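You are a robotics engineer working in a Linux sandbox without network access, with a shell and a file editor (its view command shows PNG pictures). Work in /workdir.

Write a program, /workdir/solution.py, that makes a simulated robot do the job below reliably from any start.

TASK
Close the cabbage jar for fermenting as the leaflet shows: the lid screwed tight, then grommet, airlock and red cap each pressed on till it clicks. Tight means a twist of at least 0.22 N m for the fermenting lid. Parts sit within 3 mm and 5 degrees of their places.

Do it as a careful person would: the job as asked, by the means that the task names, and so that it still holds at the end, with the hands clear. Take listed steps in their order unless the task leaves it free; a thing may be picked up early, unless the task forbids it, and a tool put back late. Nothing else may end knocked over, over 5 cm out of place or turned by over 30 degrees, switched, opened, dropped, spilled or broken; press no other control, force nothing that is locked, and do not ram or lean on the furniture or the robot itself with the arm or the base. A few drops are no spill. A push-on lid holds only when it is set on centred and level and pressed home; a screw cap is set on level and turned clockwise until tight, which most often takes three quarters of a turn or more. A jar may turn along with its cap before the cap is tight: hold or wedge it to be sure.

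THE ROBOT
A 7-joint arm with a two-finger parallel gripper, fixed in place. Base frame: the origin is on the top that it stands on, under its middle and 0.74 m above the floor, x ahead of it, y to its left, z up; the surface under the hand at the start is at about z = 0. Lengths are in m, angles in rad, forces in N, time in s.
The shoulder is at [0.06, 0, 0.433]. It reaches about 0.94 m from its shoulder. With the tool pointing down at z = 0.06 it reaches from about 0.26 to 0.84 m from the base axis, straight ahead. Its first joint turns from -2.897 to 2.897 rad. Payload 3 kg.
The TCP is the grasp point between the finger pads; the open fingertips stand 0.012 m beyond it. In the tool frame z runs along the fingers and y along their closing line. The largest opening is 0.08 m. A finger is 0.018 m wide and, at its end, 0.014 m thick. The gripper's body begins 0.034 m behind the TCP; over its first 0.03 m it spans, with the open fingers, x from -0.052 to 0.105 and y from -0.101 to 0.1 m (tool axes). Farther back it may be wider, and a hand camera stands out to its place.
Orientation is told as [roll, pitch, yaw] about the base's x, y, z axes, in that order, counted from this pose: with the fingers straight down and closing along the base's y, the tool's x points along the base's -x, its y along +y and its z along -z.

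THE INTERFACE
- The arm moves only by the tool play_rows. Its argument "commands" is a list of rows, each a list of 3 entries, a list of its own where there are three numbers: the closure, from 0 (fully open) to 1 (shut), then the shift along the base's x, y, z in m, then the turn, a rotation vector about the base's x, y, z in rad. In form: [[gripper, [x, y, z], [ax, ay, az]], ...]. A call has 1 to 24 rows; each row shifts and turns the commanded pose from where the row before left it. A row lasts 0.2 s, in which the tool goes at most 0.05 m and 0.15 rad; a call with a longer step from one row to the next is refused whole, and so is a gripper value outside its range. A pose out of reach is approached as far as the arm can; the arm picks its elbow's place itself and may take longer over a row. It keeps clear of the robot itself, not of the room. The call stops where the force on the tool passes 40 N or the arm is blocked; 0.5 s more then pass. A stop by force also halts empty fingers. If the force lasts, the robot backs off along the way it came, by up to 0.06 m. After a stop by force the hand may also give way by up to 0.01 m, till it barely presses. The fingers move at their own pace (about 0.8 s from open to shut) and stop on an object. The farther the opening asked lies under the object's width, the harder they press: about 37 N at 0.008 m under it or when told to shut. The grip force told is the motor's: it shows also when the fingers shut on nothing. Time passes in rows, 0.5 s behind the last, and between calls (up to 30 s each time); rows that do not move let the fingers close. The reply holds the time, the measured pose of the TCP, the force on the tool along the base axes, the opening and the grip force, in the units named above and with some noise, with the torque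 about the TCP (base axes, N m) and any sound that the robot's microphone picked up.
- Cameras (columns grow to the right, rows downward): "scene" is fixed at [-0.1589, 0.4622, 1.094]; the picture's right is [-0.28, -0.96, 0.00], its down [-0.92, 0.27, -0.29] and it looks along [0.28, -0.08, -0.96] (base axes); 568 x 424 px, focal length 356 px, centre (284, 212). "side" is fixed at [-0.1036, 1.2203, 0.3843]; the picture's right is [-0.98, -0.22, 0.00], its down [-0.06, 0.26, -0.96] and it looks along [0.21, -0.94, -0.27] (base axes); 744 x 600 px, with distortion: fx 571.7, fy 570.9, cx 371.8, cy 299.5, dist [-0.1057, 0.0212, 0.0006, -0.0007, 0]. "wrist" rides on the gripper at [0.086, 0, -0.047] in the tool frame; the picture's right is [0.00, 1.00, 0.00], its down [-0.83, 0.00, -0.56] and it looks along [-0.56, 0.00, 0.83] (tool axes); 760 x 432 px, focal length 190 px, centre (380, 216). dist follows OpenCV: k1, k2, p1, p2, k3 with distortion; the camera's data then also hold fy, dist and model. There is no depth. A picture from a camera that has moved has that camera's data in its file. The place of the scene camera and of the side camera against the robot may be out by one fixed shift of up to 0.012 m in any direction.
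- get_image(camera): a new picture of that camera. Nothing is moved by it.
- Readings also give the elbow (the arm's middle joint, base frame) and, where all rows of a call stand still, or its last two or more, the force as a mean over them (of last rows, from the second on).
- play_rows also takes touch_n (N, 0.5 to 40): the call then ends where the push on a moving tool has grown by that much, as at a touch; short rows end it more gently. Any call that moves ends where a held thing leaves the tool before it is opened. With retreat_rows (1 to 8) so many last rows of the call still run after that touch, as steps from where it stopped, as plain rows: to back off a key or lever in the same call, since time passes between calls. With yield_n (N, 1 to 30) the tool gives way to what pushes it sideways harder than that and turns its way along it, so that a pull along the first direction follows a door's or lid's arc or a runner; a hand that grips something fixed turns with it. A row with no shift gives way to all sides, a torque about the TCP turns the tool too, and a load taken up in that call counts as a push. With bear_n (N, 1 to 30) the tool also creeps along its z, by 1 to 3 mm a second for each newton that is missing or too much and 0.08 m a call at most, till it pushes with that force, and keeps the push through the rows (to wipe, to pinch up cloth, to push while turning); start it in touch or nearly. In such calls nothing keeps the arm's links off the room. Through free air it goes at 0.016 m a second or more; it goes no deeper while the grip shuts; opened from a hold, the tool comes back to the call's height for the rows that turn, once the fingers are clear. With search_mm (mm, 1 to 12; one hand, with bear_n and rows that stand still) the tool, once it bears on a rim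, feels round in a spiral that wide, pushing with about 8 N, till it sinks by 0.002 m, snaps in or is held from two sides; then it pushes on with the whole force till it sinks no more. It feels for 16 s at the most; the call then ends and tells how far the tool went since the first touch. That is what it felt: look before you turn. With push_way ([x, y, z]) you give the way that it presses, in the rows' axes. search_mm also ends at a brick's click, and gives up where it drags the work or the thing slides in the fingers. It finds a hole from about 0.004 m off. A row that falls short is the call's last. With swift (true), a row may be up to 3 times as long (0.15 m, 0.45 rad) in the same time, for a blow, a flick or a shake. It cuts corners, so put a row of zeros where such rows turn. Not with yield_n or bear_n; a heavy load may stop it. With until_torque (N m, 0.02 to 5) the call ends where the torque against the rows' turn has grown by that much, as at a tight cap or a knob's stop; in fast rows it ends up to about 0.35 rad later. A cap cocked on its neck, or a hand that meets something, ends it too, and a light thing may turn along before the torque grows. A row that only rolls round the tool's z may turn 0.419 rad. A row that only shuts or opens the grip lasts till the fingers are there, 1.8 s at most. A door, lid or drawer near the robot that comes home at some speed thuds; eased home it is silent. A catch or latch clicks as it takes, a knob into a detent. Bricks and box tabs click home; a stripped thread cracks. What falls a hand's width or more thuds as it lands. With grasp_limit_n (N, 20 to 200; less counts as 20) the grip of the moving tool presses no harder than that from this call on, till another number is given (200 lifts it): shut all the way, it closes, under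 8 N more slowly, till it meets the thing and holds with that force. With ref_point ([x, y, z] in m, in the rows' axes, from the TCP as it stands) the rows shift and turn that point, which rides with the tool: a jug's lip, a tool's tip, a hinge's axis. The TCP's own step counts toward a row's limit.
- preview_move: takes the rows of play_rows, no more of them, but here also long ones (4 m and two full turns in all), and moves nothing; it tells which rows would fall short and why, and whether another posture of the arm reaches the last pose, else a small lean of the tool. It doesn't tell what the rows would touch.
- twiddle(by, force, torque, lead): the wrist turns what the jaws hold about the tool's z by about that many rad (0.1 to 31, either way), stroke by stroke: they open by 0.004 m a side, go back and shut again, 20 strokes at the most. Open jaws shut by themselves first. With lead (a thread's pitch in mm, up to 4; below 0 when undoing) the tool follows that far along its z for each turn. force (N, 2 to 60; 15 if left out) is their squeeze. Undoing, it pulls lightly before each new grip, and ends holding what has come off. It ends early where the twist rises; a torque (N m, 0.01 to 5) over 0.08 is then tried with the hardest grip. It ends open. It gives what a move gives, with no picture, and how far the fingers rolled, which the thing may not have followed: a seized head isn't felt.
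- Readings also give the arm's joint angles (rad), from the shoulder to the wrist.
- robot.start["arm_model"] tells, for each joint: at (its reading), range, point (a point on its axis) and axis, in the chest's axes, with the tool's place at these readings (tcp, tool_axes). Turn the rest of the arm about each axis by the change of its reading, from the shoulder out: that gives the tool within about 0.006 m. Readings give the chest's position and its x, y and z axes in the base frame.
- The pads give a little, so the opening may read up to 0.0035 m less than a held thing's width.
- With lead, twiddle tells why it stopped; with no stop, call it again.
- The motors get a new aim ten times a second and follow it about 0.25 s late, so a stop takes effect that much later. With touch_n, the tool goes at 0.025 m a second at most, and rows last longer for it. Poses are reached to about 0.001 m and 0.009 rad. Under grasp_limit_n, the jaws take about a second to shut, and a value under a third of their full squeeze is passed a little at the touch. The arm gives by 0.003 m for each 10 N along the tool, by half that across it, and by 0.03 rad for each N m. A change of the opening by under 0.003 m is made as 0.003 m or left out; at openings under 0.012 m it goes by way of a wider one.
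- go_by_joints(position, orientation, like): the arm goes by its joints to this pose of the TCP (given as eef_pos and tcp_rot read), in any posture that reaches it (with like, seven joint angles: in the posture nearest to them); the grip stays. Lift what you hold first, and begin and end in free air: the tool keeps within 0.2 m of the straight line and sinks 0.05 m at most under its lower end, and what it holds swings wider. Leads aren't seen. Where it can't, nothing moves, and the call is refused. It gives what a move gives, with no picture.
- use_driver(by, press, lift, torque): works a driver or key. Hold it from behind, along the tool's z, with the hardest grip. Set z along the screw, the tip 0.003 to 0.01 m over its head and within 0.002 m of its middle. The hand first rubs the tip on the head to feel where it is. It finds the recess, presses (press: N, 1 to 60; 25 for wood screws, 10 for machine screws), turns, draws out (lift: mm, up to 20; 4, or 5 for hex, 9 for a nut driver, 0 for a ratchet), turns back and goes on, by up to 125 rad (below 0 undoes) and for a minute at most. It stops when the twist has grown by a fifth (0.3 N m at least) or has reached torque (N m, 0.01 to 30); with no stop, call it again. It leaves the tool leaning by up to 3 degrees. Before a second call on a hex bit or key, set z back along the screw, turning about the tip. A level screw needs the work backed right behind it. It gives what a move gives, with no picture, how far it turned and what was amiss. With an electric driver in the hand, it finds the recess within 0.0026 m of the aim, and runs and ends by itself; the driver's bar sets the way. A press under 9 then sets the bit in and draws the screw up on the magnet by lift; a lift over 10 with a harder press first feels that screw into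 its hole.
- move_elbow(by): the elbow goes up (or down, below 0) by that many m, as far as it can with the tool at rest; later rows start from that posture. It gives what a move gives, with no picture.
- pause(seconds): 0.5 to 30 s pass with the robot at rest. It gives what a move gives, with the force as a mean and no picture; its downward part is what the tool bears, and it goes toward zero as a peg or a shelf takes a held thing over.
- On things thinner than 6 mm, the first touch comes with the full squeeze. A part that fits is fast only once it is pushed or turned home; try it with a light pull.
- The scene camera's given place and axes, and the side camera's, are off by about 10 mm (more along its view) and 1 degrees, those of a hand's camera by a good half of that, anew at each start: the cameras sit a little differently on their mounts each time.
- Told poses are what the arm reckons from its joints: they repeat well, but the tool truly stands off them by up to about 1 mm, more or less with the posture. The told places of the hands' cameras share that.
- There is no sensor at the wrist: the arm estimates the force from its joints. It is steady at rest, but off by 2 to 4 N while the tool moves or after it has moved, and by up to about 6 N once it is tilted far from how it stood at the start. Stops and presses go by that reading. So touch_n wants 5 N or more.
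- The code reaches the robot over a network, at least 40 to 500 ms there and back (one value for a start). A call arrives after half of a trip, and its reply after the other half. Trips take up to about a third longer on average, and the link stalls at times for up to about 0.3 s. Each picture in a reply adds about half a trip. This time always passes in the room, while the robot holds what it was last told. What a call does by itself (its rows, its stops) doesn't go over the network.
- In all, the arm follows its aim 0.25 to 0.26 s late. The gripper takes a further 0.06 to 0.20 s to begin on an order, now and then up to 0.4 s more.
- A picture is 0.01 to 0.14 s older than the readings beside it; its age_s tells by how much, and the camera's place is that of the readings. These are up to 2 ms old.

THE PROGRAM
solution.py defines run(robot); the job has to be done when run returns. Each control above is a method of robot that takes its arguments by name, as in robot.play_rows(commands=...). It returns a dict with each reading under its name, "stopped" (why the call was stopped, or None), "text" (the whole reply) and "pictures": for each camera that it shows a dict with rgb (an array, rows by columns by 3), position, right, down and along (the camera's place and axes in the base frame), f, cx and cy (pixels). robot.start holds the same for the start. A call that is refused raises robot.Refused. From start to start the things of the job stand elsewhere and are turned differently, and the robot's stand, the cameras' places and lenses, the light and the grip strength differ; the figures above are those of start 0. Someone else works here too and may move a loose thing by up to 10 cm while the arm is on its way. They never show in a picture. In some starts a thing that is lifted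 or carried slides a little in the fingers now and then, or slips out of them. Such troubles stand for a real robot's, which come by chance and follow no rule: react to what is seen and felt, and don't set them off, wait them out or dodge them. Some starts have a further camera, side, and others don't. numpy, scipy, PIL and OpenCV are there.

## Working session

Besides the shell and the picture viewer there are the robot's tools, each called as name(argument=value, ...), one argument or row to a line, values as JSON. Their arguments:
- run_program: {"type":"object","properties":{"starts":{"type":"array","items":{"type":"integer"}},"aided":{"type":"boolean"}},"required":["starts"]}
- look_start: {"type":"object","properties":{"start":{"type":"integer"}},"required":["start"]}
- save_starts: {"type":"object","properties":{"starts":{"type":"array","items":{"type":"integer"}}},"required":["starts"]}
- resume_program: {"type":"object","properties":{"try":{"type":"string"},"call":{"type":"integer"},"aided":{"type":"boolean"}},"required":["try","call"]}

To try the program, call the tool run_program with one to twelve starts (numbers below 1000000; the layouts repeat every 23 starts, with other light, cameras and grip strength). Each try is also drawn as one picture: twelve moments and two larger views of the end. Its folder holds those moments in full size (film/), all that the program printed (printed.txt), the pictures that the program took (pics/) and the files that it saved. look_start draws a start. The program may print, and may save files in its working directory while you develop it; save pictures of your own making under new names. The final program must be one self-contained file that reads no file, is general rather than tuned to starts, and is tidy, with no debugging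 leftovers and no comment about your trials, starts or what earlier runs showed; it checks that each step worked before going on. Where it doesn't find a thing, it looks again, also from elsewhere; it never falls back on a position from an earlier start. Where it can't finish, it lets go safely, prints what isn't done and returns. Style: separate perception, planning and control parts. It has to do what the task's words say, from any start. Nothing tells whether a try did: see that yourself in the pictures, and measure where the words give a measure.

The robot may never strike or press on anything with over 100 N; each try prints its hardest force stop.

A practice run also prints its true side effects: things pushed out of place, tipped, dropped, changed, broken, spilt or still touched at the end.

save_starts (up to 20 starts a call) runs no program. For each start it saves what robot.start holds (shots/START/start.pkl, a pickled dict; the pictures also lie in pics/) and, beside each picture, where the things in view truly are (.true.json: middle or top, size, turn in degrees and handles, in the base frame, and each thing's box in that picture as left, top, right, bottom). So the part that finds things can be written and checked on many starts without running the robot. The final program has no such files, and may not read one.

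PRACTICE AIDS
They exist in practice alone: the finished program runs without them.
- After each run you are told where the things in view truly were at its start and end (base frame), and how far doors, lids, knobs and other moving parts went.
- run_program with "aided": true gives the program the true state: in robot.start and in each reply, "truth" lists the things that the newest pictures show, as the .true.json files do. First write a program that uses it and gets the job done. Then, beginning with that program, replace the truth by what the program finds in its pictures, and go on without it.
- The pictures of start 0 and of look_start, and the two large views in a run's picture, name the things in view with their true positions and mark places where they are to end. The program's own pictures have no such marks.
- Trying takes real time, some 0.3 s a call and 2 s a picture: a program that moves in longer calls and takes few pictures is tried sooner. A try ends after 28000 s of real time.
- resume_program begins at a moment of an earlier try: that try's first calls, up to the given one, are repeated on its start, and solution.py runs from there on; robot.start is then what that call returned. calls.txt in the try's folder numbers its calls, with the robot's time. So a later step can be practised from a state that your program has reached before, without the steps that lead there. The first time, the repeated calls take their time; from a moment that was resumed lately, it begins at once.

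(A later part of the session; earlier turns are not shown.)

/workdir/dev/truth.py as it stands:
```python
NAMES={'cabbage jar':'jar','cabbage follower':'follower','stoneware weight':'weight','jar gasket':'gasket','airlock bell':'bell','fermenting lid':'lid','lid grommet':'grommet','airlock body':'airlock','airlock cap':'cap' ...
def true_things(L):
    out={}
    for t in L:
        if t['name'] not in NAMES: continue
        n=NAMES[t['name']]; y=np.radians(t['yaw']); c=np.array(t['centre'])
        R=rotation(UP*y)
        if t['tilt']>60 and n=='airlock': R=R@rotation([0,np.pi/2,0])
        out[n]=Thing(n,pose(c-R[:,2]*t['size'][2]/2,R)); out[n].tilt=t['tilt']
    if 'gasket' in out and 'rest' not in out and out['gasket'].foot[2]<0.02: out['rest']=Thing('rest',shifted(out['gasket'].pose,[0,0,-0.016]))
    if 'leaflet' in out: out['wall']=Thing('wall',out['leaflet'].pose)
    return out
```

```bash
cd /workdir; cat src/c_kin.py src/c_plan.py
```

```text
# =============================================================================
# Planning
# =============================================================================

class Kinematics:
    """The arm's chain of joints and a cover of spheres for its links."""

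    def __init__(self, start):
        model = start["arm_model"]
        chest = pose(start["chest position"], Rotation.from_matrix(np.array(start["chest axes"]).T).as_matrix())
        self.reference = np.array(model["at"])
        self.low, self.high = np.array(model["range"]).T
        self.points = transform(chest, model["point"])
        self.axes = unit(np.array(model["axis"]) @ chest[:3, :3].T)
        self.tool = chest @ pose(model["tcp"], Rotation.from_matrix(np.array(model["tool_axes"]).T).as_matrix())
        self.shoulder = self.points[0]
        self.cross = np.array([np.cross(np.eye(3), axis) for axis in self.axes])
        self.cover = self._cover_links()

    def _cover_links(self):
        """Spheres (link, centre, radius) around elbow, forearm and wrist."""
        elbow, wrist, tcp = self.points[3], self.points[4], self.tool[:3, 3]
        across_elbow, forearm, across_wrist, along_tool = self.axes[3:]
        spheres = [(3, elbow + s * across_elbow, 0.065) for s in (-0.05, 0.05)]
        spheres += [(4, wrist - s * forearm, 0.062) for s in (0.22, 0.28, 0.34)]
        spheres += [(4, wrist - s * forearm + 0.08 * across_wrist, 0.048) for s in (0, 0.05, 0.10, 0.15)]
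        spheres += [(5, wrist + s * across_wrist, 0.055) for s in (0, 0.04)]
        spheres += [(5, tcp - s * along_tool, 0.052) for s in (0.17, 0.21, 0.25)]
        links, centres, radii = zip(*spheres)
        return np.array(links), np.array(centres), np.array(radii)

    def links(self, joints):
        """For each row of joint angles, how each link has moved from the reference posture."""
        change = np.atleast_2d(joints) - self.reference
        sine, versine = np.sin(change)[..., None, None], 1 - np.cos(change)[..., None, None]
        steps = np.tile(np.eye(4), change.shape + (1, 1))
        steps[..., :3, :3] += sine * self.cross + versine * (self.cross @ self.cross)
        steps[..., :3, 3] = self.points - np.einsum("njab,jb->nja", steps[..., :3, :3], self.points)
        for joint in range(1, 7):
            steps[:, joint] = steps[:, joint - 1] @ steps[:, joint]
        return steps

    def forward(self, joints):
        return self.links(joints)[:, 6] @ self.tool

    def link_spheres(self, joints):
        index, centres, radii = self.cover
        moved = self.links(joints)[:, index]
        return np.einsum("nsab,sb->nsa", moved[..., :3, :3], centres) + moved[..., :3, 3], radii

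    def solve(self, goals, seeds, rounds=40, settle=0.0, upright=True):
        """Joint angles for many tool poses at once, and how far each one misses (m).

        With settle, the arm's spare freedom keeps it off its limits and, if upright, its elbow up.
        """
        goals = np.reshape(goals, (-1, 4, 4))
        low, high = self.low + 0.03, self.high - 0.03
        joints = np.clip(np.broadcast_to(seeds, (len(goals), 7)), low, high)
        for round_ in range(rounds + 1):
            links = self.links(joints)
            tools = links[:, 6] @ self.tool
            turn = rotation_vector(goals[:, :3, :3] @ tools[:, :3, :3].transpose(0, 2, 1))
            error = np.c_[goals[:, :3, 3] - tools[:, :3, 3], 0.25 * turn]
            miss = np.linalg.norm(error, axis=1)
            if round_ == rounds or (not settle and miss.max() < 1e-5):
                return joints, miss
            axes = np.einsum("njab,jb->nja", links[..., :3, :3], self.axes)
            points = np.einsum("njab,jb->nja", links[..., :3, :3], self.points) + links[..., :3, 3]
            jacobian = np.concatenate([np.cross(axes, tools[:, None, :3, 3] - points), 0.25 * axes], 2)
            wish = np.zeros_like(joints)
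            if settle and round_ < rounds - 6:
                if upright:
                    wish[:, 2] = -joints[:, 2]
                    wish[:, 4] = -0.2 * joints[:, 4]
                wish += 3 * (np.maximum(low + 0.25 - joints, 0) - np.maximum(joints - high + 0.25, 0))
                wish *= settle
            step = self._step(jacobian, error, wish, miss)
            free = ~(((joints <= low) & (step < 0)) | ((joints >= high) & (step > 0)))
            if not free.all():
                step = self._step(jacobian * free[..., None], error, wish * free, miss)
            step *= np.minimum(1, 0.4 / np.maximum(np.abs(step).max(1, keepdims=True), 1e-9))
            joints = np.clip(joints + step, low, high)

    @staticmethod
    def _step(jacobian, error, wish, miss):
        damping = (1e-5 + 0.03 * miss)[:, None, None] * np.eye(6)
        rest = error - np.einsum("nje,nj->ne", jacobian, wish)
        weights = np.linalg.solve(jacobian.transpose(0, 2, 1) @ jacobian + damping, rest[..., None])
        return wish + (jacobian @ weights)[..., 0]

    def natural(self, goals):
        """Elbow-up joint angles for many tool poses, and how far each one misses."""
        goals = np.reshape(goals, (-1, 4, 4))
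        wrists = goals[:, :3, 3] - 0.2 * goals[:, :3, 2] - self.shoulder
        seeds = np.tile([0.0, 0.3, 0.0, 2.1, 0.0, 0.74, 0.0], (len(goals), 1))
        seeds[:, 0] = np.arctan2(wrists[:, 1], wrists[:, 0])
        seeded = self.forward(seeds)
        for seed, start, goal in zip(seeds, seeded, goals):
            left = (turn_onto(start[:3, 2], goal[:3, 2]) @ start[:3, :3]).T @ goal[:3, :3]
            middle = (self.low[6] + self.high[6]) / 2
            seed[6] = middle + (np.arctan2(left[1, 0], left[0, 0]) - middle + np.pi) % (2 * np.pi) - np.pi
        return self.solve(goals, seeds, settle=0.3)

    def slack(self, joints):
        """How far the joint nearest to a limit is from it."""
        return np.minimum(joints - self.low, self.high - joints).min(-1)


def hand_spheres():
    """Rows of x, y, z, radius that cover the gripper's body, the camera and the flange."""
    spheres = [(x, y, -0.044, 0.010) for x in (-0.011, 0.011) for y in np.linspace(-0.093, 0.093, 13)]
    spheres += [(0, y, -0.070, 0.030) for y in np.linspace(-0.074, 0.074, 7)]
    spheres += [(x, y, -0.092, 0.018) for x in (-0.015, 0.015) for y in np.linspace(-0.087, 0.087, 7)]
    spheres += [(-0.042, y, z, 0.013) for y in (-0.011, 0.011) for z in (-0.054, -0.077)]
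    spheres += [(0.092, 0, -0.057, 0.020), (0.068, 0, -0.073, 0.012), (0.047, 0, -0.085, 0.012)]
    spheres += [(0, y, -0.122, 0.026) for y in (-0.076, 0.076)] + [(0, 0, -0.125, 0.048)]
    return np.array(spheres)


def finger_spheres(openings):
    """For each opening, rows of x, y, z, radius that cover both fingers."""
    spheres = [(x, 0.007, z, 0.007) for x in (-0.003, 0.003) for z in (0.005, -0.005)]
    spheres += [(0, 0.014, -0.017, 0.012), (0, 0.017, -0.028, 0.012)]
    spheres += [(x, y, 0.011, 0.001) for x in (-0.008, 0.008) for y in (0.001, 0.013)]
    finger = spheres + np.reshape(openings, (-1, 1, 1)) * (0, 0.5, 0, 0)
    return np.hstack([finger, finger * (1, -1, 1, 1)])


def part_spheres(name):
    """Small spheres along the rims of a round part, in its own axes."""
    spheres = []
    for _, outer, bottom, top in TUBES[name]:
        size = min(0.004, (top - bottom) / 2)
        for height in np.linspace(bottom + size, top - size, 1 + int((top - bottom) / 0.012)):
            ring = circle(outer - size, height, int(np.clip(outer / 0.003, 4, 24)))
            spheres.append(np.c_[ring, np.full(len(ring), size)])
    return np.vstack(spheres)


@dataclass(eq=False)
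class Move:
    """A tool pose to work at, entered straight down from `rise` above it."""
    tool: np.ndarray
    opening: float
    rise: float = 0.0
    cost: float = 0.0
    hold: object = None
    entry_joints: np.ndarray = None

    @property
    def entry(self):
        return shifted(self.tool, UP * self.rise)


class Planner:
    """Finds postures and paths that keep clear of the things on the table and of the stand."""

    LEAST_ROOM = 0.003
    TRANSIT_ROOM = 0.025
    # Changes of the seven joints that lead from the usual posture to one with the wrist swung round.
    SWINGS = [(0, 0, 0, 0, roll, 0.6, -roll) for roll in (-2.6, -1.8, 1.8, 2.6)]

    def __init__(self, kinematics, things):
        self.arm = kinematics
        self.things = things
        self.body = hand_spheres()

    def supposing(self, thing):
        """A planner for the same table with one thing placed anew."""
        return Planner(self.arm, {**self.things, thing.name: thing})

    def distance(self, points, skip=()):
        things = [thing for name, thing in self.things.items() if name not in skip]
        return np.min([stand_distance(points)] + [thing_distance(points, thing) for thing in things], axis=0)

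    def _sweep(self, tools, spheres, skip=(), table_weight=1.0):
        centres = spheres[..., :3] @ tools[:, :3, :3].transpose(0, 2, 1) + tools[:, None, :3, 3]
        shoulder = np.linalg.norm(centres - self.arm.shoulder, axis=-1) - SHOULDER_RADIUS
        around = np.minimum(self.distance(centres, skip), shoulder) - spheres[..., 3]
        return np.minimum(around, table_weight * (centres[..., 2] - spheres[..., 3])).min(1)

    def _tool_room(self, tools, openings, touching=()):
        """Free room around the hand. At work, the fingers may come near the table and what they touch."""
        fingers = self._sweep(tools, finger_spheres(openings), touching, 4.0 if touching else 1.0)
        return np.minimum(self._sweep(tools, self.body, table_weight=1.5), fingers * (2 if touching else 1))

    def _link_room(self, joints):
        centres, radii = self.arm.link_spheres(joints)
        return (np.minimum(self.distance(centres), centres[..., 2]) - radii).min(1)

    def _transit_room(self, joints, opening, held):
        tools = self.arm.forward(joints)
        room = np.minimum(self._tool_room(tools, opening), self._link_room(joints))
        if held is None:
            return room
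        load = part_spheres(held.name)
        load[:, :3] = transform(held.pose, load[:, :3])
        return np.minimum(room, self._sweep(tools, load))

    def rank(self, moves, touching=(), swing=False):
        """The moves that the arm can make, the cheapest first, each with its posture."""
        moves, room = np.array(moves, object), np.full(len(moves), np.inf)
        for share in (0, 0.25, 0.5, 1):
            if len(moves):
                tools = np.array([shifted(move.tool, UP * share * move.rise) for move in moves])
                room = np.minimum(room, self._tool_room(tools, [move.opening for move in moves], touching))
                moves, room = moves[room >= self.LEAST_ROOM], room[room >= self.LEAST_ROOM]
        if not len(moves):
            return []
        tools = [move.tool for move in moves]
        usual, miss = self.arm.natural(tools)
        ranked = self._feasible(moves, room, usual, miss)
        for change in self.SWINGS if swing else ():
            joints, miss = self.arm.solve(tools, usual + change, settle=0.1, upright=False)
            ranked += self._feasible(moves, room, joints, miss, surcharge=1.0)
        return sorted(ranked, key=lambda move: move.cost)

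    def _feasible(self, moves, room, joints, miss, surcharge=0.0):
        raised, raised_miss = self.arm.solve([move.entry for move in moves], joints, rounds=15)
        room = np.minimum(room, np.minimum(self._link_room(joints), self._link_room(raised)) - 0.005)
        slack = np.minimum(self.arm.slack(joints), self.arm.slack(raised))
        stretch = np.maximum(1.0 - np.minimum(joints[:, 3], raised[:, 3]), 0)
        costs = (3 * np.maximum(1 - room / 0.018, 0) ** 2 + 2 * np.maximum(1 - slack / 0.25, 0) ** 2 + 3 * stretch
                 + 0.3 * np.abs(joints[:, 2]) + 0.15 * np.abs(joints[:, 4]) + surcharge)
        good = ((np.maximum(miss, raised_miss) < 3e-4) & (room >= self.LEAST_ROOM) & (slack > 0.045)
                & (np.abs(raised - joints).max(1) < 0.7))
        return [replace(move, cost=move.cost + cost, entry_joints=posture)
                for move, cost, posture in zip(moves[good], costs[good], raised[good])]

    def route(self, start, goal, opening, held=None, variant=0):
        """Postures that lead from one posture to another with room to spare, or None; each variant differs."""
        ends = np.array([start, goal])
        end_room = self._transit_room(ends, opening, held)
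        end_room = np.minimum(0.7 * end_room, end_room - 0.001)

        def clear(a, b):
            postures = np.linspace(a, b, 4 + int(np.abs(b - a).max() / 0.025))
            away = np.linalg.norm(postures[:, None] - ends, axis=2)
            wanted = np.minimum((end_room + 0.035 * away).min(1), self.TRANSIT_ROOM)
            return all((self._transit_room(postures[i::4], opening, held) >= wanted[i::4]).all() for i in range(4))

        tools = self.arm.forward(ends)
        outward = (tools[:, :3, 3] - self.arm.shoulder) * (1, 1, 0)
        pulls = {0: (0, 0.5, 1), 1: (1,)}.get(variant, ())
        for pull, height in product(pulls, np.arange(0.08, 0.5, 0.04)):
            steps = pull * (EASY_REACH * unit(outward) - outward) + np.outer((height - tools[:, 2, 3]).clip(0), UP)
            raised = self.arm.solve([shifted(tool, step) for tool, step in zip(tools, steps)], ends)[0]
            path = [start, *raised[np.linalg.norm(steps, axis=1) > 0.002], goal]
            if all(clear(a, b) for a, b in pairwise(path)):
                return path[1:]
        return self._explore(start, goal, clear, np.random.default_rng(variant))

    def _explore(self, start, goal, clear, random):
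        """Grows a tree of clear paths from each end until the two meet."""
        trees = [[[start]], [[goal]]]
        for round_ in range(400):
            grown, other = trees[round_ % 2], trees[1 - round_ % 2]
            aim = start + random.uniform() * (goal - start) + random.normal((0, -0.3, 0, -0.3, 0, 0, 0), 0.5)
            aim = aim.clip(self.arm.low + 0.1, self.arm.high - 0.1)
            branch = min(grown, key=lambda path: np.linalg.norm(path[-1] - aim))
            tip = branch[-1] + (aim - branch[-1]) * min(1, 0.6 / np.linalg.norm(aim - branch[-1]))
            if clear(branch[-1], tip):
                grown.append(branch + [tip])
                across = min(other, key=lambda path: np.linalg.norm(path[-1] - tip))
                if clear(tip, across[-1]):
                    path = grown[-1] + across[::-1]
                    return path[-2::-1] if round_ % 2 else path[1:]
        return None
```

```bash
cd /workdir; cat src/c_tasks.py src/c_views.py src/d_arm.py
```

```text
@dataclass(frozen=True)
class Handling:
    """How a part is handled."""
    width: float      # across the grip
    squeeze: float    # how far the jaws are asked to go under that; soft and thin parts are held gently
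    tips: float       # height of the fingertips over the part's lower end
    rest: float       # height of that end over the table on the jar, before it is screwed or pressed on
    fall: float = 0   # how far above that it is let go, where the fingers cannot follow it

    @property
    def let_go(self):
        return self.rest + self.fall


HANDLING = {
    "follower": Handling(0.0155, 0.02, 0.025, 0.092),
    "weight": Handling(0.040, 0.02, 0.017, 0.0975),
    "gasket": Handling(0.007, 0.02, -0.005, 0.130, fall=0.028),
    "lid": Handling(0.038, 0.02, 0.025, 0.140),
    "grommet": Handling(0.025, 0.007, 0.009, 0.163),
    "airlock": Handling(0.036, 0.003, 0.056, 0.163),
    "bell": Handling(0.021, 0.003, 0.026, 0.190, fall=0.028),
    "cap": Handling(0.042, 0.003, 0.003, 0.233, fall=0.0025),
}
# The push fits, and the opening with which the fingertips press each of them home.
PRESSED = {"grommet": 0.012, "airlock": 0.022, "cap": 0.0}
GASKET_MIDLINE = 0.0685
FINGERTIP, HALF_FINGER = 0.012, 0.009
SPARE, NARROW_SPARE = 0.020, 0.012
PICK_RISE = 0.07
EASY_COST, DETOUR_COST = 2.0, 1.0


def leaning_tool(position, azimuth, lean=0.0):
    """The tool pointing down, its camera behind it when facing the azimuth; lean swings the fingers forward."""
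    return pose(position, rotation(UP * azimuth) @ rotation([0, -lean, 0]) @ TOOL_DOWN)


@dataclass(eq=False)
class Hold:
    """A way to hold a part: the tool's pose in the part's axes and the width between the pads."""
    tool: np.ndarray
    width: float


def holds_from_above(thing, leans):
    """Holds on an upright part by its sides, or on the gasket by its wall."""
    name, holds = thing.name, {}
    tips = max(HANDLING[name].tips, 0.001 - thing.foot[2])
    for lean in np.radians(leans):
        height = tips + 0.006 * np.cos(lean) + HALF_FINGER * abs(np.sin(lean))
        for side in (-GASKET_MIDLINE, GASKET_MIDLINE) if name == "gasket" else (0,):
            tool = leaning_tool([0, side, height], 0, lean) @ pose(UP * (0.006 - FINGERTIP))
            holds[Hold(tool, HANDLING[name].width)] = 2 * abs(lean)
    return holds


def holds_across(name, leans, shares, depth, skew=0.0):
    """Holds across a lying part, with the fingertips so deep beyond its axis."""
    width = HANDLING[name].width / np.cos(skew) + 2 * HALF_FINGER * abs(np.tan(skew))
    return {Hold(pose(UP * share * length_of(name), rotation([skew, 0, 0]))
                 @ leaning_tool((0, 0, 0), 0, side * lean) @ pose(UP * (depth - FINGERTIP)), width): 2 * abs(skew)
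            for lean in np.radians(leans) for share in shares for side in (-1, 1)}


def holds_lengthwise():
    """Holds on the lying airlock by the two ends of its cup, above the stem."""
    _, _, bottom, top = TUBES["airlock"][1]
    return {Hold(pose([-0.020, 0, (bottom + top) / 2], [[0, 0, 1], [side, 0, 0], [0, side, 0]]), top - bottom): 0.5
            for side in (-1, 1)}


def working_holds(thing):
    """Holds, each with a cost, that are exact enough to put a part on the jar."""
    if stands_upright(thing):
        return holds_from_above(thing, [0, -8, 8, -15, 15, -25, 25, -35, 35, -45, 45])
    depth = min(FINGERTIP, 0.6 * radius_of(thing.name))
    return holds_across(thing.name, [40, 50, 60, 70, 80, 90], [0.64, 0.74, 0.84], depth)


def fetching_holds(thing):
    """Holds, each with a cost, that only serve to fetch a part from an awkward place."""
    if stands_upright(thing):
        return holds_from_above(thing, range(-55, 56, 5))
    holds = holds_lengthwise() if thing.name == "airlock" else {}
    for skew in np.radians([0, -15, 15, -30, 30]):
        holds |= holds_across(thing.name, [45, 60, 75, 90, 105, 120, 135], [0.45, 0.64, 0.82], 0.005, skew)
    return holds


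def moves_with(holds, place, rise, spare=SPARE, roll=0.4):
    """Moves at which a held part has a given place, turned any way about its axis; the hand may roll so far."""
    moves = []
    for angle in np.radians(np.arange(0, 360, 10)):
        turned = spun(place, angle)
        for hold, cost in holds.items():
            tool = turned @ hold.tool
            if tool[2, 2] < 0.2 and abs(tool[2, 1]) < roll:
                moves.append(Move(tool, min(hold.width + spare, 0.08), rise, cost + 3 * abs(tool[2, 1]), hold))
    return moves


def stacked_before(name):
    return ["jar"] + ORDER[:ORDER.index(name)]


def place_on_jar(things, name, height):
    """A part upright at a height over the jar; the weight goes by the follower's post."""
    x, y, _ = things["follower" if name == "weight" else "jar"].foot
    return Thing(name, pose([x, y, height]))


def is_down(thing):
    """Whether a part is level and as low as it gets when it rests in its place."""
    return tilt_of(thing.pose) < 0.14 and SEAT[thing.name] - 0.004 < thing.foot[2] < HANDLING[thing.name].rest + 0.004


def distance_aside(a, b):
    return float(np.linalg.norm((a.foot - b.foot)[:2]))


def hover_height(name):
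    """The height from which a held part is aimed a last time at its place on the jar."""
    top = max(SEAT.get(below, 0) + length_of(below) for below in stacked_before(name))
    return max(top + 0.008, HANDLING[name].let_go + 0.011)


def plan_settings(planner, name, holds):
    """Ranked moves that bring a held part to its place on the jar; the gasket, which may droop, comes in high."""
    placed = place_on_jar(planner.things, name, HANDLING[name].let_go)
    rise = hover_height(name) + (0.055 if name == "gasket" else 0.014) - placed.foot[2]
    moves = moves_with(holds, placed.pose, rise, roll=0.7)
    return planner.supposing(placed).rank(moves, stacked_before(name) + [name])


def onward_costs(planner, thing):
    """What the setting on the jar costs with each working hold that allows one."""
    return {move.hold: move.cost for move in reversed(plan_settings(planner, thing.name, working_holds(thing)))}


def plan_grips(planner, thing):
    """Ranked grips on a part, and whether they lead straight to the jar rather than to a free spot."""
    direct = planner.rank(moves_with(onward_costs(planner, thing), thing.pose, PICK_RISE), [thing.name])
    if direct and direct[0].cost < EASY_COST:
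        return direct, True
    moves = moves_with(fetching_holds(thing), thing.pose, PICK_RISE, NARROW_SPARE)
    fetching = planner.rank(moves, [thing.name])
    if not fetching or fetching[0].cost > 2 * EASY_COST:
        fetching = planner.rank(moves, [thing.name], swing=True)
    if direct and (not fetching or direct[0].cost < fetching[0].cost + DETOUR_COST):
        return direct, True
    return fetching, False


def free_spots(planner, thing, known_table):
    """Roomy points in easy reach, between points that are known to be on the table."""
    outline = cv2.convexHull(np.array(known_table)[:, :2].astype(np.float32))
    points = Grid((0.3, 0), 0.6, 0.02).points(0).reshape(-1, 3)
    points = points[[cv2.pointPolygonTest(outline, (float(x), float(y)), False) > 0 for x, y, _ in points]]
    low = planner.distance(points + UP * 0.01) - np.hypot(*(hull_of(thing) - thing.middle)[:, :2].T).max()
    reach = np.linalg.norm((points - planner.arm.shoulder)[:, :2], axis=1)
    high = planner.distance(points + UP * 0.1)
    worth = np.minimum(low, 0.04) + np.minimum(high, 0.14) - 0.25 * np.abs(reach - EASY_REACH)
    spots = []
    for index in np.argsort(-worth):
        if low[index] > 0.012 and all(np.linalg.norm(points[index] - spot) > 0.06 for spot in spots):
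            spots.append(points[index])
    return spots[:8]


def plan_set_down(planner, thing, hold, known_table):
    """Ranked moves that set a fetched part down, just as it rested, where it is easily taken anew."""
    onward, found = onward_costs(planner, thing), []
    level = 0.0 if thing.name == "gasket" or stands_upright(thing) else thing.foot[2]
    centred = shifted(thing.pose, UP * level - thing.middle * (1, 1, 0) - UP * thing.foot[2])
    for spot in free_spots(planner, thing, known_table):
        places = [pose(spot, rotation(UP * angle)) @ centred for angle in np.radians(np.arange(0, 360, 20))]
        moves = [Move(place @ hold.tool, min(hold.width + NARROW_SPARE, 0.08), PICK_RISE) for place in places]
        for move in planner.rank(moves, [thing.name])[:3 if stands_upright(thing) else None]:
            there = Thing(thing.name, move.tool @ inverse(hold.tool))
            regrips = planner.supposing(there).rank(moves_with(onward, there.pose, PICK_RISE), [thing.name])
            found += [replace(move, cost=move.cost + regrip.cost) for regrip in regrips[:1]]
        if found and min(move.cost for move in found) < EASY_COST / 2:
            break
    return sorted(found, key=lambda move: move.cost)


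def bearing_of(point):
    return float(np.arctan2(point[1], point[0]))


def plan_view(planner, bearing, reach, height, yaw, lean, opening):
    """Ranked moves to look from about a given place; higher or nearer ones serve where that is not free."""
    places = [(heading(bearing) * (reach + pull * (EASY_REACH - reach)) + UP * (height + higher), 10 * higher + pull)
              for higher in (0, 0.04, 0.08, 0.14) for pull in (0, 0.5, 1)]
    return planner.rank([Move(leaning_tool(place, bearing + np.radians(yaw), np.radians(lean)), opening, cost=cost)
                         for place, cost in places])


def plan_panorama(planner, first_bearing, opening):
    """Views from high up all round the front of the robot, beginning on the side where the hand is."""
    bearings = np.radians([-80, -40, 0, 40, 80]) * (1 if first_bearing < 0 else -1)
    return [plan_view(planner, bearing, 0.42, 0.42, 0, -22, opening) for bearing in bearings]


def plan_overview(planner, bearing, opening):
    """Views in many directions over the table, which show how the camera sits on the hand."""
    stations = [(0.5, -100, -20), (0.5, -50, 0), (0.55, 0, -30), (0.5, 50, 0), (0.5, 100, -20), (0.42, 0, 10)]
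    return [plan_view(planner, bearing, reach, 0.34, yaw, lean, opening) for reach, yaw, lean in stations]


def plan_close_views(planner, point, height, yaws, opening):
    """Views down on a point from several sides."""
    reach = np.clip(np.hypot(*point[:2]), 0.36, 0.7)
    return [plan_view(planner, bearing_of(point), reach, height, yaw, -12, opening) for yaw in yaws]


def plan_over(planner, thing, height, opening):
    """Ranked moves of the upright tool onto a part's axis, with the fingertips so high over its lower end."""
    place = thing.foot + thing.axis * (height + FINGERTIP)
    moves = [Move(leaning_tool(place, azimuth), opening, 0.03) for azimuth in np.radians(np.arange(0, 360, 10))]
    return planner.rank(moves, [thing.name])


# =============================================================================
# Control
# =============================================================================

class Setback(Exception):
    """A step did not go as planned; the job looks again and retries it."""


class Arm:
    """Moves the robot and keeps its newest readings."""

    FULL_OPENING = 0.08
    STILL = np.zeros(3), np.zeros(3)

    def __init__(self, robot):
        self.robot = robot
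        self.reply = robot.start
        self.closure = 1 - self.opening / self.FULL_OPENING
        self.catches = 0  # push fits heard to snap in, less those heard to pop out

    @property
    def tool(self):
        return pose(self.reply["eef_pos"], Rotation.from_euler("xyz", self.reply["tcp_rot"]).as_matrix() @ TOOL_DOWN)

    @property
    def joints(self):
        return np.array(self.reply["joint angles"])

    @property
    def opening(self):
        return self.reply["gripper_width"]

    @property
    def force(self):
        return np.array(self.reply.get("mean force", self.reply["contact_force"]))

    def _listen(self, reply):
        heard = str(reply.get("heard", ""))
        self.catches += heard.count("snap") + heard.count("click") - heard.count("pop")
        return reply

    def _note(self, reply):
        """Keeps a move's readings and tells why it was stopped, if it was."""
        self.reply = self._listen(reply)
        if "left the tool" in (reply["stopped"] or ""):
            raise Setback("it has slipped out of the fingers")
        return reply["stopped"]

    def picture(self):
        """A picture of the hand camera, taken at rest."""
        self.hold(2)
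        return self._listen(self.robot.get_image(camera="wrist"))["pictures"]["wrist"]

    # --- moving ---

    def play(self, steps, **options):
        """Plays (shift, turn) steps and tells why they were stopped, if they were."""
        rows = [[float(np.clip(self.closure, 0, 1)), list(map(float, shift)), list(map(float, turn))]
                for shift, turn in steps]
        for first in range(0, len(rows), 24):
            if self._note(self.robot.play_rows(commands=rows[first:first + 24], **options)):
                break
        return self.reply["stopped"]

    def hold(self, rows=1, **options):
        return self.play([self.STILL] * rows, **options)

    def line(self, goal, step=0.01, **options):
        shift, turn = pose_gap(self.tool, goal)
        count = int(max(1, np.ceil(np.linalg.norm(shift) / step), np.ceil(np.linalg.norm(turn) / 0.08)))
        return self.play([(shift / count, turn / count)] * count, **options)

    def is_at(self, goal, within, turned):
        shift, turn = pose_gap(self.tool, goal)
        return np.linalg.norm(shift) < within and np.linalg.norm(turn) < turned

    def settle(self, goal, within=0.0004):
        """Small corrections until the tool stands at the goal."""
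        for _ in range(4):
            if self.is_at(goal, within, 0.008):
                return
            if self.line(goal, step=0.006):
                raise Setback("the hand met something")
        if not self.is_at(goal, 0.003, 0.05):
            raise Setback("the hand does not get there")

    def lift(self, height):
        return self.line(shifted(self.tool, UP * height), step=0.005)

    def feel_down(self, goal):
        """Down to a pose, or until the hand feels something; it goes gently over the last stretch."""
        if self.tool[2, 3] - goal[2, 3] > 0.014 and self.line(shifted(goal, UP * 0.010), step=0.003, touch_n=7):
            return True
        return bool(self.line(goal, step=0.001, touch_n=6))

    def swing(self, joints, tool):
        """Goes joint by joint to a posture with the tool at the given pose; tells whether the arm agreed."""
        angles = Rotation.from_matrix(tool[:3, :3] @ TOOL_DOWN).as_euler("xyz")
        try:
            reply = self.robot.go_by_joints(position=tool[:3, 3].tolist(), orientation=angles.tolist(),
                                            like=np.asarray(joints).tolist())
        except self.robot.Refused:
            return False
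        if self._note(reply):
            raise Setback("the arm was stopped on its way")
        return True

    # --- gripping, pressing and twisting ---

    def open_to(self, width):
        closure = 1 - np.clip(width, 0, self.FULL_OPENING) / self.FULL_OPENING
        if abs(closure - self.closure) > 0.01:
            self.closure = closure
            self.hold()

    def grips(self, width):
        """Whether the pads press on something of about this width."""
        return self.reply["finger_force"] > 1.5 and self.opening > 0.4 * width

    def grip(self, width, squeeze):
        """Shuts to a little under a width, and farther until the pads press."""
        first = min(width, self.opening) - squeeze
        for asked in first - 0.0035 * np.arange(6):
            self.open_to(asked)
            if self.reply["finger_force"] > 3:
                break

    def press(self, most):
        """Presses down in small steps until something clicks or the push is at its most, and eases off.

        The arm tends outward under a push, so each step leads inward a little and yields to any side load.
        """
        way = 0.0008 * (-UP - 0.15 * unit(self.tool[:3, 3] * (1, 1, 0)))
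        self.hold(3)
        idle, catches, gone = self.force, self.catches, np.zeros(3)
        for _ in range(24):
            load = self.force - idle
            if self.catches != catches or load[2] > most:
                break
            step = way + 0.0001 * load * (1, 1, 0)
            if self.play([(step, np.zeros(3))] + [self.STILL] * 2):
                return
            gone += step
        for _ in range(2):
            self.play([(-gone / 6, np.zeros(3))] * 3)

    def twist(self, angle, torque=0.4):
        """Turns a screw cap clockwise, or back, stroke by stroke; tells whether the twist rose to the torque."""
        stopped = self._note(self.robot.twiddle(by=angle, force=15, torque=torque, lead=float(np.copysign(4, angle))))
        self.closure = 1 - self.opening / self.FULL_OPENING
        return "rose to the torque" in (stopped or "")
```

```bash
cd /workdir; cat src/e_job.py; cat dev/mk.sh dev/log.py
```

```text
# =============================================================================
# The job
# =============================================================================

class Workplace:
    """The arm, its camera and what they have found on the table."""

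    def __init__(self, robot):
        self.arm = Arm(robot)
        self.camera = Camera(robot.start["pictures"]["wrist"], self.arm.tool)
        self.things = {}
        self.planner = Planner(Kinematics(robot.start), self.things)
        self.known_table = []
        self.held = None

    @property
    def load(self):
        """The held part where it is now."""
        return Thing(self.held.name, self.arm.tool @ self.held.pose)

    def hold(self, thing):
        """Books a part as held where it is now."""
        self.held = Thing(thing.name, inverse(self.arm.tool) @ thing.pose)

    def present_hold(self):
        return Hold(inverse(self.held.pose), self.arm.opening)

    def release(self):
        """Books the held part as resting where it is now."""
        if self.held:
            self.things[self.held.name], self.held = self.load, None

    def go(self, moves):
        """Travels to the entry of the best move that the arm agrees to, and returns that move."""
        for variant, index in enumerate((0, 1, 3, 7, 15, 31) if moves else ()):
            move = moves[index % len(moves)]
            if self.held is None:
                self.arm.open_to(move.opening)
            path = self.planner.route(self.arm.joints, move.entry_joints, self.arm.opening, self.held, variant % 3)
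            if path and all(self._follow(posture) for posture in path):
                self.arm.settle(move.entry, within=0.001)
                return move
        raise Setback("the arm finds no way there")

    def _follow(self, posture):
        hops = int(np.ceil(np.abs(posture - self.arm.joints).max() - 0.003))
        return all(self.arm.swing(joints, self.planner.arm.forward(joints)[0])
                   for joints in np.linspace(self.arm.joints, posture, hops + 1)[1:])

    def look(self):
        return View(self.camera, self.arm.picture(), self.arm.opening)

    def look_from(self, stations):
        """A view from each station that the arm gets to."""
        views = []
        for moves in stations:
            with suppress(Setback):
                self.go(moves)
                views.append(self.look())
        if not views:
            raise Setback("the arm gets to no place to look from")
        return views

    def look_at(self, point, height, yaws):
        return self.look_from(plan_close_views(self.planner, point, height, yaws, 0.08))

    def around(self, *names):
        """What may hide the named things from the camera."""
        things = list(self.things.values()) + ([self.load] if self.held else [])
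        return [thing for thing in things if thing.name not in names + ("wall",)]

    def survey(self):
        """Finds everything on the table, looking from further places until nothing is missing."""
        views = self.look_from(plan_panorama(self.planner, bearing_of(self.arm.tool[:3, 3]), 0.08))
        self.things.update(sketch_table(views))
        bearing = bearing_of(sum((thing.foot for thing in self.things.values() if thing.name in TUBES), heading(0) / 100))
        for aside in (0, -0.6, 0.6):
            views += self.look_from(plan_overview(self.planner, bearing + aside, 0.08))
            if calibrate(views):
                found = read_table(views)
                self.things.clear()
                self.things.update(found)
                if found.keys() >= LOOKS.keys():
                    break
        missing = [name for name in TUBES if name not in self.things or self.things[name].doubt]
        if missing:
            raise Setback(f"not found: {', '.join(missing)}")
        self.known_table = [thing.foot for thing in self.things.values() if thing.name != "wall"]


class Job:
    """Puts the parts on the jar one by one, and retries a step that went wrong."""

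    ATTEMPTS = 8

    def __init__(self, robot):
        self.place = Workplace(robot)
        self.arm, self.things, self.planner = self.place.arm, self.place.things, self.place.planner
        self.done = []
        self.rested = None  # the held part as it rested before it was taken
        self.taken = None   # the held part as it sat in the hand at first
        self.setbacks_in_hand = 0

    def assemble(self, name):
        for attempt in range(self.ATTEMPTS):
            try:
                if attempt:
                    self.recover(name)
                if not self.is_in_place(name):
                    self.fetch(name)
                    self.set_on_jar(name)
                    self.inspect(name)
                if name == "lid":
                    self.screw_lid()
                foot = self.things["follower" if name in INSIDE else "jar"].foot
                self.things[name] = Thing(name, pose([*foot[:2], SEAT[name]]))
                self.press_home(name)
                self.done.append(name)
                return
            except Setback as setback:
                print(f"{name}: {setback}")
        raise Setback(f"the {name} did not get to its place")

    def is_in_place(self, name):
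        """Whether a part was last seen level and centred on the jar, and low enough."""
        thing = self.things.get(name)
        return bool(thing) and is_down(thing) and distance_aside(thing, place_on_jar(self.things, name, 0)) < 0.006

    # --- taking a part ---

    def fetch(self, name):
        """Gets a part into the hand in a hold that suits the jar, by way of a free spot if need be."""
        for _ in range(3):
            if self.place.held:
                return
            if name not in self.things:
                raise Setback("it is not in sight")
            grips, direct = plan_grips(self.planner, self.things[name])
            self.take(name, grips)
            if not direct:
                self.set_down()
                self.find_again(name, self.things[name].middle)
        if not self.place.held:
            raise Setback("no hold on it suits the jar")

    def take(self, name, grips):
        """Grips a part and lifts it."""
        move = self.place.go(grips)
        grip = inverse(self.things[name].pose) @ move.tool
        goal = self.confirm_rest(name).pose @ grip
        self.arm.settle(shifted(goal, UP * move.rise), within=0.001)
        if self.arm.line(goal, step=0.004, touch_n=8):
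            raise Setback("the hand met something on its way down")
        self.arm.settle(self.confirm_rest(name).pose @ grip)
        self.arm.grip(move.hold.width, HANDLING[name].squeeze)
        self.place.hold(self.things.pop(name))
        self.rested, self.taken, self.setbacks_in_hand = self.place.load, self.place.held, 0
        self.check_hold(self.place.look(), freedom_at_rest(self.rested) / 3)
        self.rested = self.place.load
        if self.arm.lift(move.rise):
            raise Setback("it does not come up")

    def confirm_rest(self, name):
        """Measures anew where a part rests, which must be about where it was seen last."""
        view, before, others = self.place.look(), self.things[name], self.place.around(name)
        if not is_hidden(view, before, others):
            thing, confirmed = best_fit([view], rivals_of(before), freedom_at_rest(before), others, 0.005)
            if confirmed < 0.3 or np.linalg.norm(thing.middle - before.middle) > 0.008:
                raise Setback("it is not where it was")
            self.things[name] = thing
        return self.things[name]

    def check_hold(self, view, freedom=None):
        """Measures how the held part sits between the fingers."""
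        tool, load = self.arm.tool, self.place.load
        others = self.place.around(load.name)
        if not self.arm.grips(HANDLING[load.name].width):
            raise Setback("it is not in the hand")
        if is_hidden(view, load, others):
            return
        freedom = freedom_in_hand(tool, load) if freedom is None else freedom
        seen, confirmed = best_fit([view], [load], freedom, others, 0.006)
        if confirmed < 0.5:
            starts = [load, Thing(load.name, tool @ self.taken.pose)] + rivals_in_hand(tool, load)
            seen, confirmed = best_fit([view], starts, freedom, others, 0.006)
        if confirmed < 0.25:
            raise Setback("it is not seen between the fingers")
        self.place.hold(seen)

    def set_down(self):
        """Sets the held part on a free spot, as it rested before."""
        hold = self.place.present_hold()
        move = self.place.go(plan_set_down(self.planner, self.rested, hold, self.place.known_table))
        with suppress(Setback):
            self.check_hold(self.place.look())
        slid = move.tool @ (inverse(hold.tool) - self.place.held.pose)
        self.arm.feel_down(shifted(move.tool, UP * (slid[2, 3] - 0.002)))
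        self.let_go(move.rise)

    def let_go(self, rise):
        self.place.release()
        self.arm.open_to(self.arm.opening + NARROW_SPARE)
        self.arm.lift(rise)

    # --- putting it on the jar ---

    def set_on_jar(self, name):
        for _ in range(3):
            move = self.place.go(plan_settings(self.planner, name, {self.place.present_hold(): 0.0}))
            self.sight(name)
            if tilt_of(self.place.load.pose) < 0.07:
                break
        self.arm.settle(self.aim(name, HANDLING[name].let_go + move.rise), within=0.001)
        if self.arm.line(self.aim(name, hover_height(name)), step=0.003, touch_n=7):
            raise Setback("it met something above the jar")
        self.sight(name)
        if HANDLING[name].fall:
            self.lower_over_rim(name)
        else:
            self.lower_to_rest(name)
        self.let_go(move.rise)

    def lower_to_rest(self, name):
        """Lowers the held part by touch; if it meets a rim, a light push and then a search guide it in."""
        level = HANDLING[name].rest
        self.arm.settle(self.aim(name, hover_height(name)))
        if not self.arm.feel_down(self.aim(name, level - 0.006)):
            raise Setback("it found nothing to rest on")
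        for search in ({}, {"search_mm": 4}):
            if self.place.load.foot[2] > level + 0.004:
                self.arm.hold(5, bear_n=7, push_way=[0, 0, -1], **search)
        if self.place.load.foot[2] > level + 0.004:
            raise Setback("it caught on an edge")

    def lower_over_rim(self, name):
        """Lowers the held part to where it is let go; if it meets a rim, it tries again a little to one side."""
        level = HANDLING[name].let_go
        for aside in [np.zeros(3), *circle(0.0015, 0, 6)]:
            self.arm.settle(shifted(self.aim(name, hover_height(name)), aside))
            touched = self.arm.feel_down(shifted(self.aim(name, level), aside))
            if not touched or self.place.load.foot[2] < level + 0.002:
                return
            self.arm.lift(0.005)
        raise Setback("it caught on an edge")

    def sight(self, name):
        """Measures the held part and the jar under it in one picture."""
        view = self.place.look()
        self.check_hold(view)
        self.confirm_stack([view], name)

    def confirm_stack(self, views, name):
        """Measures anew where the jar stands, by the topmost things on it that fit tightly."""
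        stack = stacked_before(name)
        marks = ["airlock"] if "airlock" in stack else [mark for mark in ("lid", "grommet") if mark in stack] or ["jar"]
        fitted, confirmed = fit(views, [self.things[mark] for mark in marks], SLIDING / 4,
                                self.place.around(*marks), 0.003, jointly=True)
        shift = fitted[0].foot - self.things[marks[0]].foot
        if np.fmax.reduce(confirmed) < 0.2 or np.linalg.norm(shift) > 0.006:
            raise Setback("the jar is not where it was")
        self.shift_stack(name, shift)

    def shift_stack(self, name, shift):
        """Books the jar and all that is on it before the named part as shifted over the table."""
        for below in stacked_before(name):
            self.things[below] = Thing(below, shifted(self.things[below].pose, shift * (1, 1, 0)))

    def aim(self, name, height):
        """The tool pose, next to the present one, that has the held part upright over its place."""
        load = self.place.load
        levelled = turn_onto(load.axis, UP) if tilt_of(load.pose) > 0.025 else np.eye(3)
        target = pose(place_on_jar(self.things, name, height).foot, levelled @ load.pose[:3, :3])
        return target @ inverse(self.place.held.pose)

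    def inspect(self, name):
        """Checks that a part that was let go has come to rest in its place."""
        self.find_on_jar(self.look_at_jar(name), name)
        if not self.is_in_place(name):
            raise Setback("it does not sit right")

    def look_at_jar(self, name):
        height = max(HANDLING[name].rest + length_of(name), 0.15) + 0.06
        return self.place.look_at(self.things["jar"].foot, height, (-60, 60))

    def find_on_jar(self, views, name):
        """Finds a part about its place on the jar; a lid that is down hides the jar, and so tells where that is."""
        self.things.pop(name, None)
        thing = find_near(views, place_on_jar(self.things, name, HANDLING[name].rest), self.place.around(name))
        if thing:
            self.things[name] = thing
            if name == "lid" and is_down(thing):
                self.shift_stack(name, thing.foot - self.things["jar"].foot)

    # --- making it fast ---

    def screw_lid(self):
        """Turns the lid until the twist has risen twice, and feels whether it has gone all the way down."""
        handling = HANDLING["lid"]
        move = self.place.go(plan_over(self.planner, self.things["lid"], handling.tips, handling.width + SPARE))
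        tight = 0
        for turns in range(7):
            if not self.arm.feel_down(shifted(self.arm.tool, UP * (move.tool[2, 3] - 0.014 - self.arm.tool[2, 3]))):
                raise Setback("the fingers do not find it")
            foot = self.arm.tool[2, 3] - FINGERTIP - TUBES["lid"][0][3]
            self.arm.lift(0.003)
            if tight == 2 or turns == 6:
                break
            tight = tight + 1 if self.arm.twist(2 * np.pi) else 0
        if tight < 2:
            raise Setback("it does not get tight")
        if foot > SEAT["lid"] + 0.004:
            self.arm.twist(-2 * np.pi)
            raise Setback("it has stopped too high")
        self.arm.lift(0.03)

    def press_home(self, name):
        """Presses on the topmost push fit until each one so far has clicked in and none has come out again."""
        fits = [part for part in stacked_before(name) + [name] if part in PRESSED]
        for attempt in range(4):
            if self.arm.catches >= len(fits):
                return
            top = self.things[fits[-1]]
            if attempt:
                self.reseat(top)
            move = self.place.go(plan_over(self.planner, top, length_of(top.name), PRESSED[top.name]))
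            self.arm.settle(shifted(move.tool, UP * 0.012))
            touched = self.arm.feel_down(shifted(move.tool, -UP * 0.004))
            if self.arm.tool[2, 3] > move.tool[2, 3] + 0.006:
                raise Setback("it stands too high")
            if touched and self.arm.catches < len(fits):
                self.arm.press(30)
            self.arm.lift(0.03)
        if self.arm.catches < len(fits):
            raise Setback("it did not click")

    def reseat(self, thing):
        """Lifts a part a little and sets it back, so that a catch that has come out can take again."""
        handling = HANDLING[thing.name]
        move = self.place.go(plan_over(self.planner, thing, handling.tips + 0.002, handling.width + NARROW_SPARE))
        if self.arm.line(move.tool, step=0.003, touch_n=7):
            raise Setback("the hand met something on its way down")
        self.arm.grip(handling.width, handling.squeeze)
        self.arm.line(shifted(self.arm.tool, UP * 0.005), step=0.001)
        self.arm.feel_down(shifted(move.tool, UP * 0.001))
        self.let_go(move.rise)

    # --- after a setback ---

    def recover(self, name):
        """Draws the hand back and finds the jar and the part anew; a part that troubles twice is taken anew."""
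        self.draw_back()
        self.setbacks_in_hand += 1
        if self.place.held and self.setbacks_in_hand > 1:
            self.set_down()
        near = self.things[name].middle if name in self.things else self.arm.tool[:3, 3]
        at_jar = np.linalg.norm((near - self.things["jar"].foot)[:2]) < 0.09
        views = self.find_jar_again(name) if at_jar else []
        if not self.place.held:
            self.things.pop(name, None)
            if at_jar:
                self.find_on_jar(views, name)
            if name not in self.things:
                self.find_again(name, near)

    def draw_back(self):
        """Frees an empty hand, or keeps hold of a part, and rises."""
        if self.place.held and not self.arm.grips(HANDLING[self.place.held.name].width):
            self.place.release()
        if not self.place.held:
            self.arm.open_to(self.arm.opening + NARROW_SPARE)
        self.arm.lift(0.05)

    def find_jar_again(self, name):
        """Finds the jar by the plainest thing on it, wherever it has been pushed; returns the views."""
        views = self.look_at_jar(name)
        with suppress(Setback):
            self.confirm_stack(views, name)
            return views
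        stack = stacked_before(name) + [name] * (self.place.held is None)
        foot, others = self.things["jar"].foot, self.place.around(*stack)
        for mark in [mark for mark in ("lid", "gasket", "weight", "jar") if mark in stack]:
            stance = pose(UP * (HANDLING[mark].rest if mark == name else SEAT.get(mark, 0)))
            found = find(views, mark, Grid(foot, 0.2, 0.003), others, [([stance], SLIDING)])
            if found:
                self.shift_stack(name, found.foot - foot)
                break
        return views

    def find_again(self, name, near):
        """Looks for a part around a point, then all over the table."""
        self.things.pop(name, None)
        views = self.place.look_at(near, 0.22, (-80, 0, 80))
        thing = find(views, name, Grid(near, 0.17, 0.002), self.things.values())
        if thing is None:
            views += self.place.look_from(plan_panorama(self.planner, bearing_of(near), 0.08))
            thing = find(views, name, WHOLE_TABLE, self.things.values(), least=0.55)
        if thing:
            self.things[name] = thing

    def withdraw(self):
        """Leaves the hand empty and clear of everything."""
        with suppress(Setback):
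            self.draw_back()
            if self.place.held:
                self.set_down()
        with suppress(Setback):
            if self.place.held:
                self.arm.feel_down(shifted(self.arm.tool, -UP * self.arm.tool[2, 3]))
                self.let_go(PICK_RISE)
            self.place.go(plan_view(self.planner, bearing_of(self.arm.tool[:3, 3]), 0.4, 0.38, 0, 0, 0.08))


def run(robot):
    job = Job(robot)
    try:
        job.place.survey()
        for name in ORDER:
            job.assemble(name)
        print("The jar is closed.")
    except Setback as setback:
        print(f"Stopped: {setback}. Not done: {', '.join(name for name in ORDER if name not in job.done)}.")
    job.withdraw()
#!/bin/bash
# "mk.sh" builds the plain program, "mk.sh log" adds development logging
cd /workdir
if [ "$1" = log ]; then cat src/*.py dev/truth.py dev/log.py $2 > solution.py; else cat src/*.py > solution.py; fi
python3 -c "import ast;ast.parse(open('solution.py').read())"; wc -l solution.py
# ---- development logging ----
import pickle as _pickle
_T={}; _n=[0,0]; _rec=[]
def _log(*a): print(*a,flush=True)
def _pic(self):
    self.hold(2); o=self._listen(self.robot.get_image(camera='wrist')); _n[0]+=1; _T.clear()
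    for t in o.get('truth',[]): _T[NAMES.get(t['name'])]=t
    if o.get('heard'): _log('   HEARD in picture',o['heard'])
    return o['pictures']['wrist']
Arm.picture=_pic
_no=Arm._note
def _note(self,r):
    _n[1]+=1
    if r.get('heard'): _log('   HEARD',r['heard'],'t',r['clock'],r['eef_pos'],r['contact_force'])
    if r['stopped']: _log('   stop t',r['clock'],r['eef_pos'],r['contact_force'],r['stopped'][:70])
    return _no(self,r)
Arm._note=_note
_sw=Arm.swing
def _swing(self,j,t):
    ok=_sw(self,j,t)
    if not ok: _log('   REFUSED',np.round(self.joints,2),np.round(j,2))
    elif np.abs(self.joints-j).max()>0.6: _log('   posture off',np.round(self.joints-j,2))
    return ok
Arm.swing=_swing
def _err(t):
    u=_T.get(t.name)
    return 'tilt %.0f'%np.degrees(tilt_of(t.pose)) if not u else 'err %s tilt %.0f/%d'%(np.round((t.middle-u['centre'])*1000,1),np.degrees(tilt_of(t.pose)),u['tilt'])
def _trace(cls,name):
    g=getattr(cls,name)
    def w(self,*a):
        _log(name,*[x for x in a if isinstance(x,str)],'t',self.arm.reply['clock'],np.round(self.arm.tool[:3,3],4))
        return g(self,*a)
    setattr(cls,name,w)
for _k in ('take','set_down','let_go','set_on_jar','inspect','screw_lid','press_home','reseat','find_again','withdraw','recover','find_jar_again'): _trace(Job,_k)
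_su=Workplace.survey
def _survey(self):
    _su(self); _log('survey',_n[0],'pics',np.round(self.camera.correction[:3,3]*1000,1),np.round(np.degrees(rotation_vector(self.camera.correction[:3,:3])),2),sorted(set(LOOKS)-set(self.things)))
    _n.append(1)
    _pickle.dump((self.camera.correction,{k:t.pose for k,t in self.things.items()}),open('state.pkl','wb'))
Workplace.survey=_survey
_fi=find
def find(views,name,*a,**k):
    on=len(_n)>2
    if on: _n.append(1)
    t=_fi(views,name,*a,**k)
    if on: _n.pop()
    if on or t is None: _log('  find',name,t and (np.round(t.middle,3),_err(t)))
    return t
_ts=top_shown
def top_shown(v,t):
    c=_ts(v,t); _log('  pic',_n[0],'top_shown %.2f'%c); return c
_ho=Arm.hold
def _hold(self,rows=1,**o):
    r=_ho(self,rows,**o)
    if o: _log('   bear',o,self.reply['eef_pos'],self.reply['contact_force'])
    return r
Arm.hold=_hold
_lo=Workplace.look
def _look(self):
    v=_lo(self); v.n=_n[0]; return v
Workplace.look=_look
_fit=fit
def fit(views,things,freedom,others=(),reach=0.005,jointly=False,camera_freedom=NO_FREEDOM):
    out=_fit(views,things,freedom,others,reach,jointly,camera_freedom)
    if len(_n)==3:
        c=views[0].camera
        _rec.append(dict(views=[(v.n,v.opening) for v in views],things=[(t.name,t.pose) for t in things],others=[(t.name,t.pose) for t in others],freedom=freedom,reach=reach,jointly=jointly,truth=dict(_T),out=[t.pose for t in out[0]],conf=out[1]))
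        _pickle.dump((c.lens,c.told_mount,c.correction,_rec),open('fits.pkl','wb'))
        if jointly: _log('  pic',_n[0],'stack','+'.join(t.name for t in things),'conf',out[1].round(2),'moved',np.round((out[0][0].middle-things[0].middle)*1000,1),_err(out[0][0]))
    return out
_bf=best_fit
def best_fit(views,starts,freedom,others,reach):
    t,c=_bf(views,starts,freedom,others,reach)
    if len(_n)==3: _log('  pic',_n[0],'fit',t.name,len(starts),'conf %.2f'%c,'moved',np.round((t.middle-starts[0].middle)*1000,1),_err(t),'w %.4f'%views[0].opening)
    return t,c
_pr=Arm.press
def _press(self,most):
    pl=Arm.play; rows=[]; z=self.tool[2,3]; out=unit(self.tool[:3,3]*(1,1,0)); side=np.cross(UP,out)
    def play(s,steps,**o):
        r=pl(s,steps,**o); F=s.force; rows.append('%.1f(%+.0f,%+.0f,%.0f)'%((z-s.tool[2,3])*1000,F@out,F@side,F[2])); return r
    Arm.play=play
    try: _pr(self,most)
    finally: Arm.play=pl; _log('   press',' '.join(rows),'catches',self.catches)
Arm.press=_press
_run=run
def run(robot):
    try: _run(robot)
    finally: print('pics',_n[0],'calls',_n[1]); print(' '*1900+'.')
```

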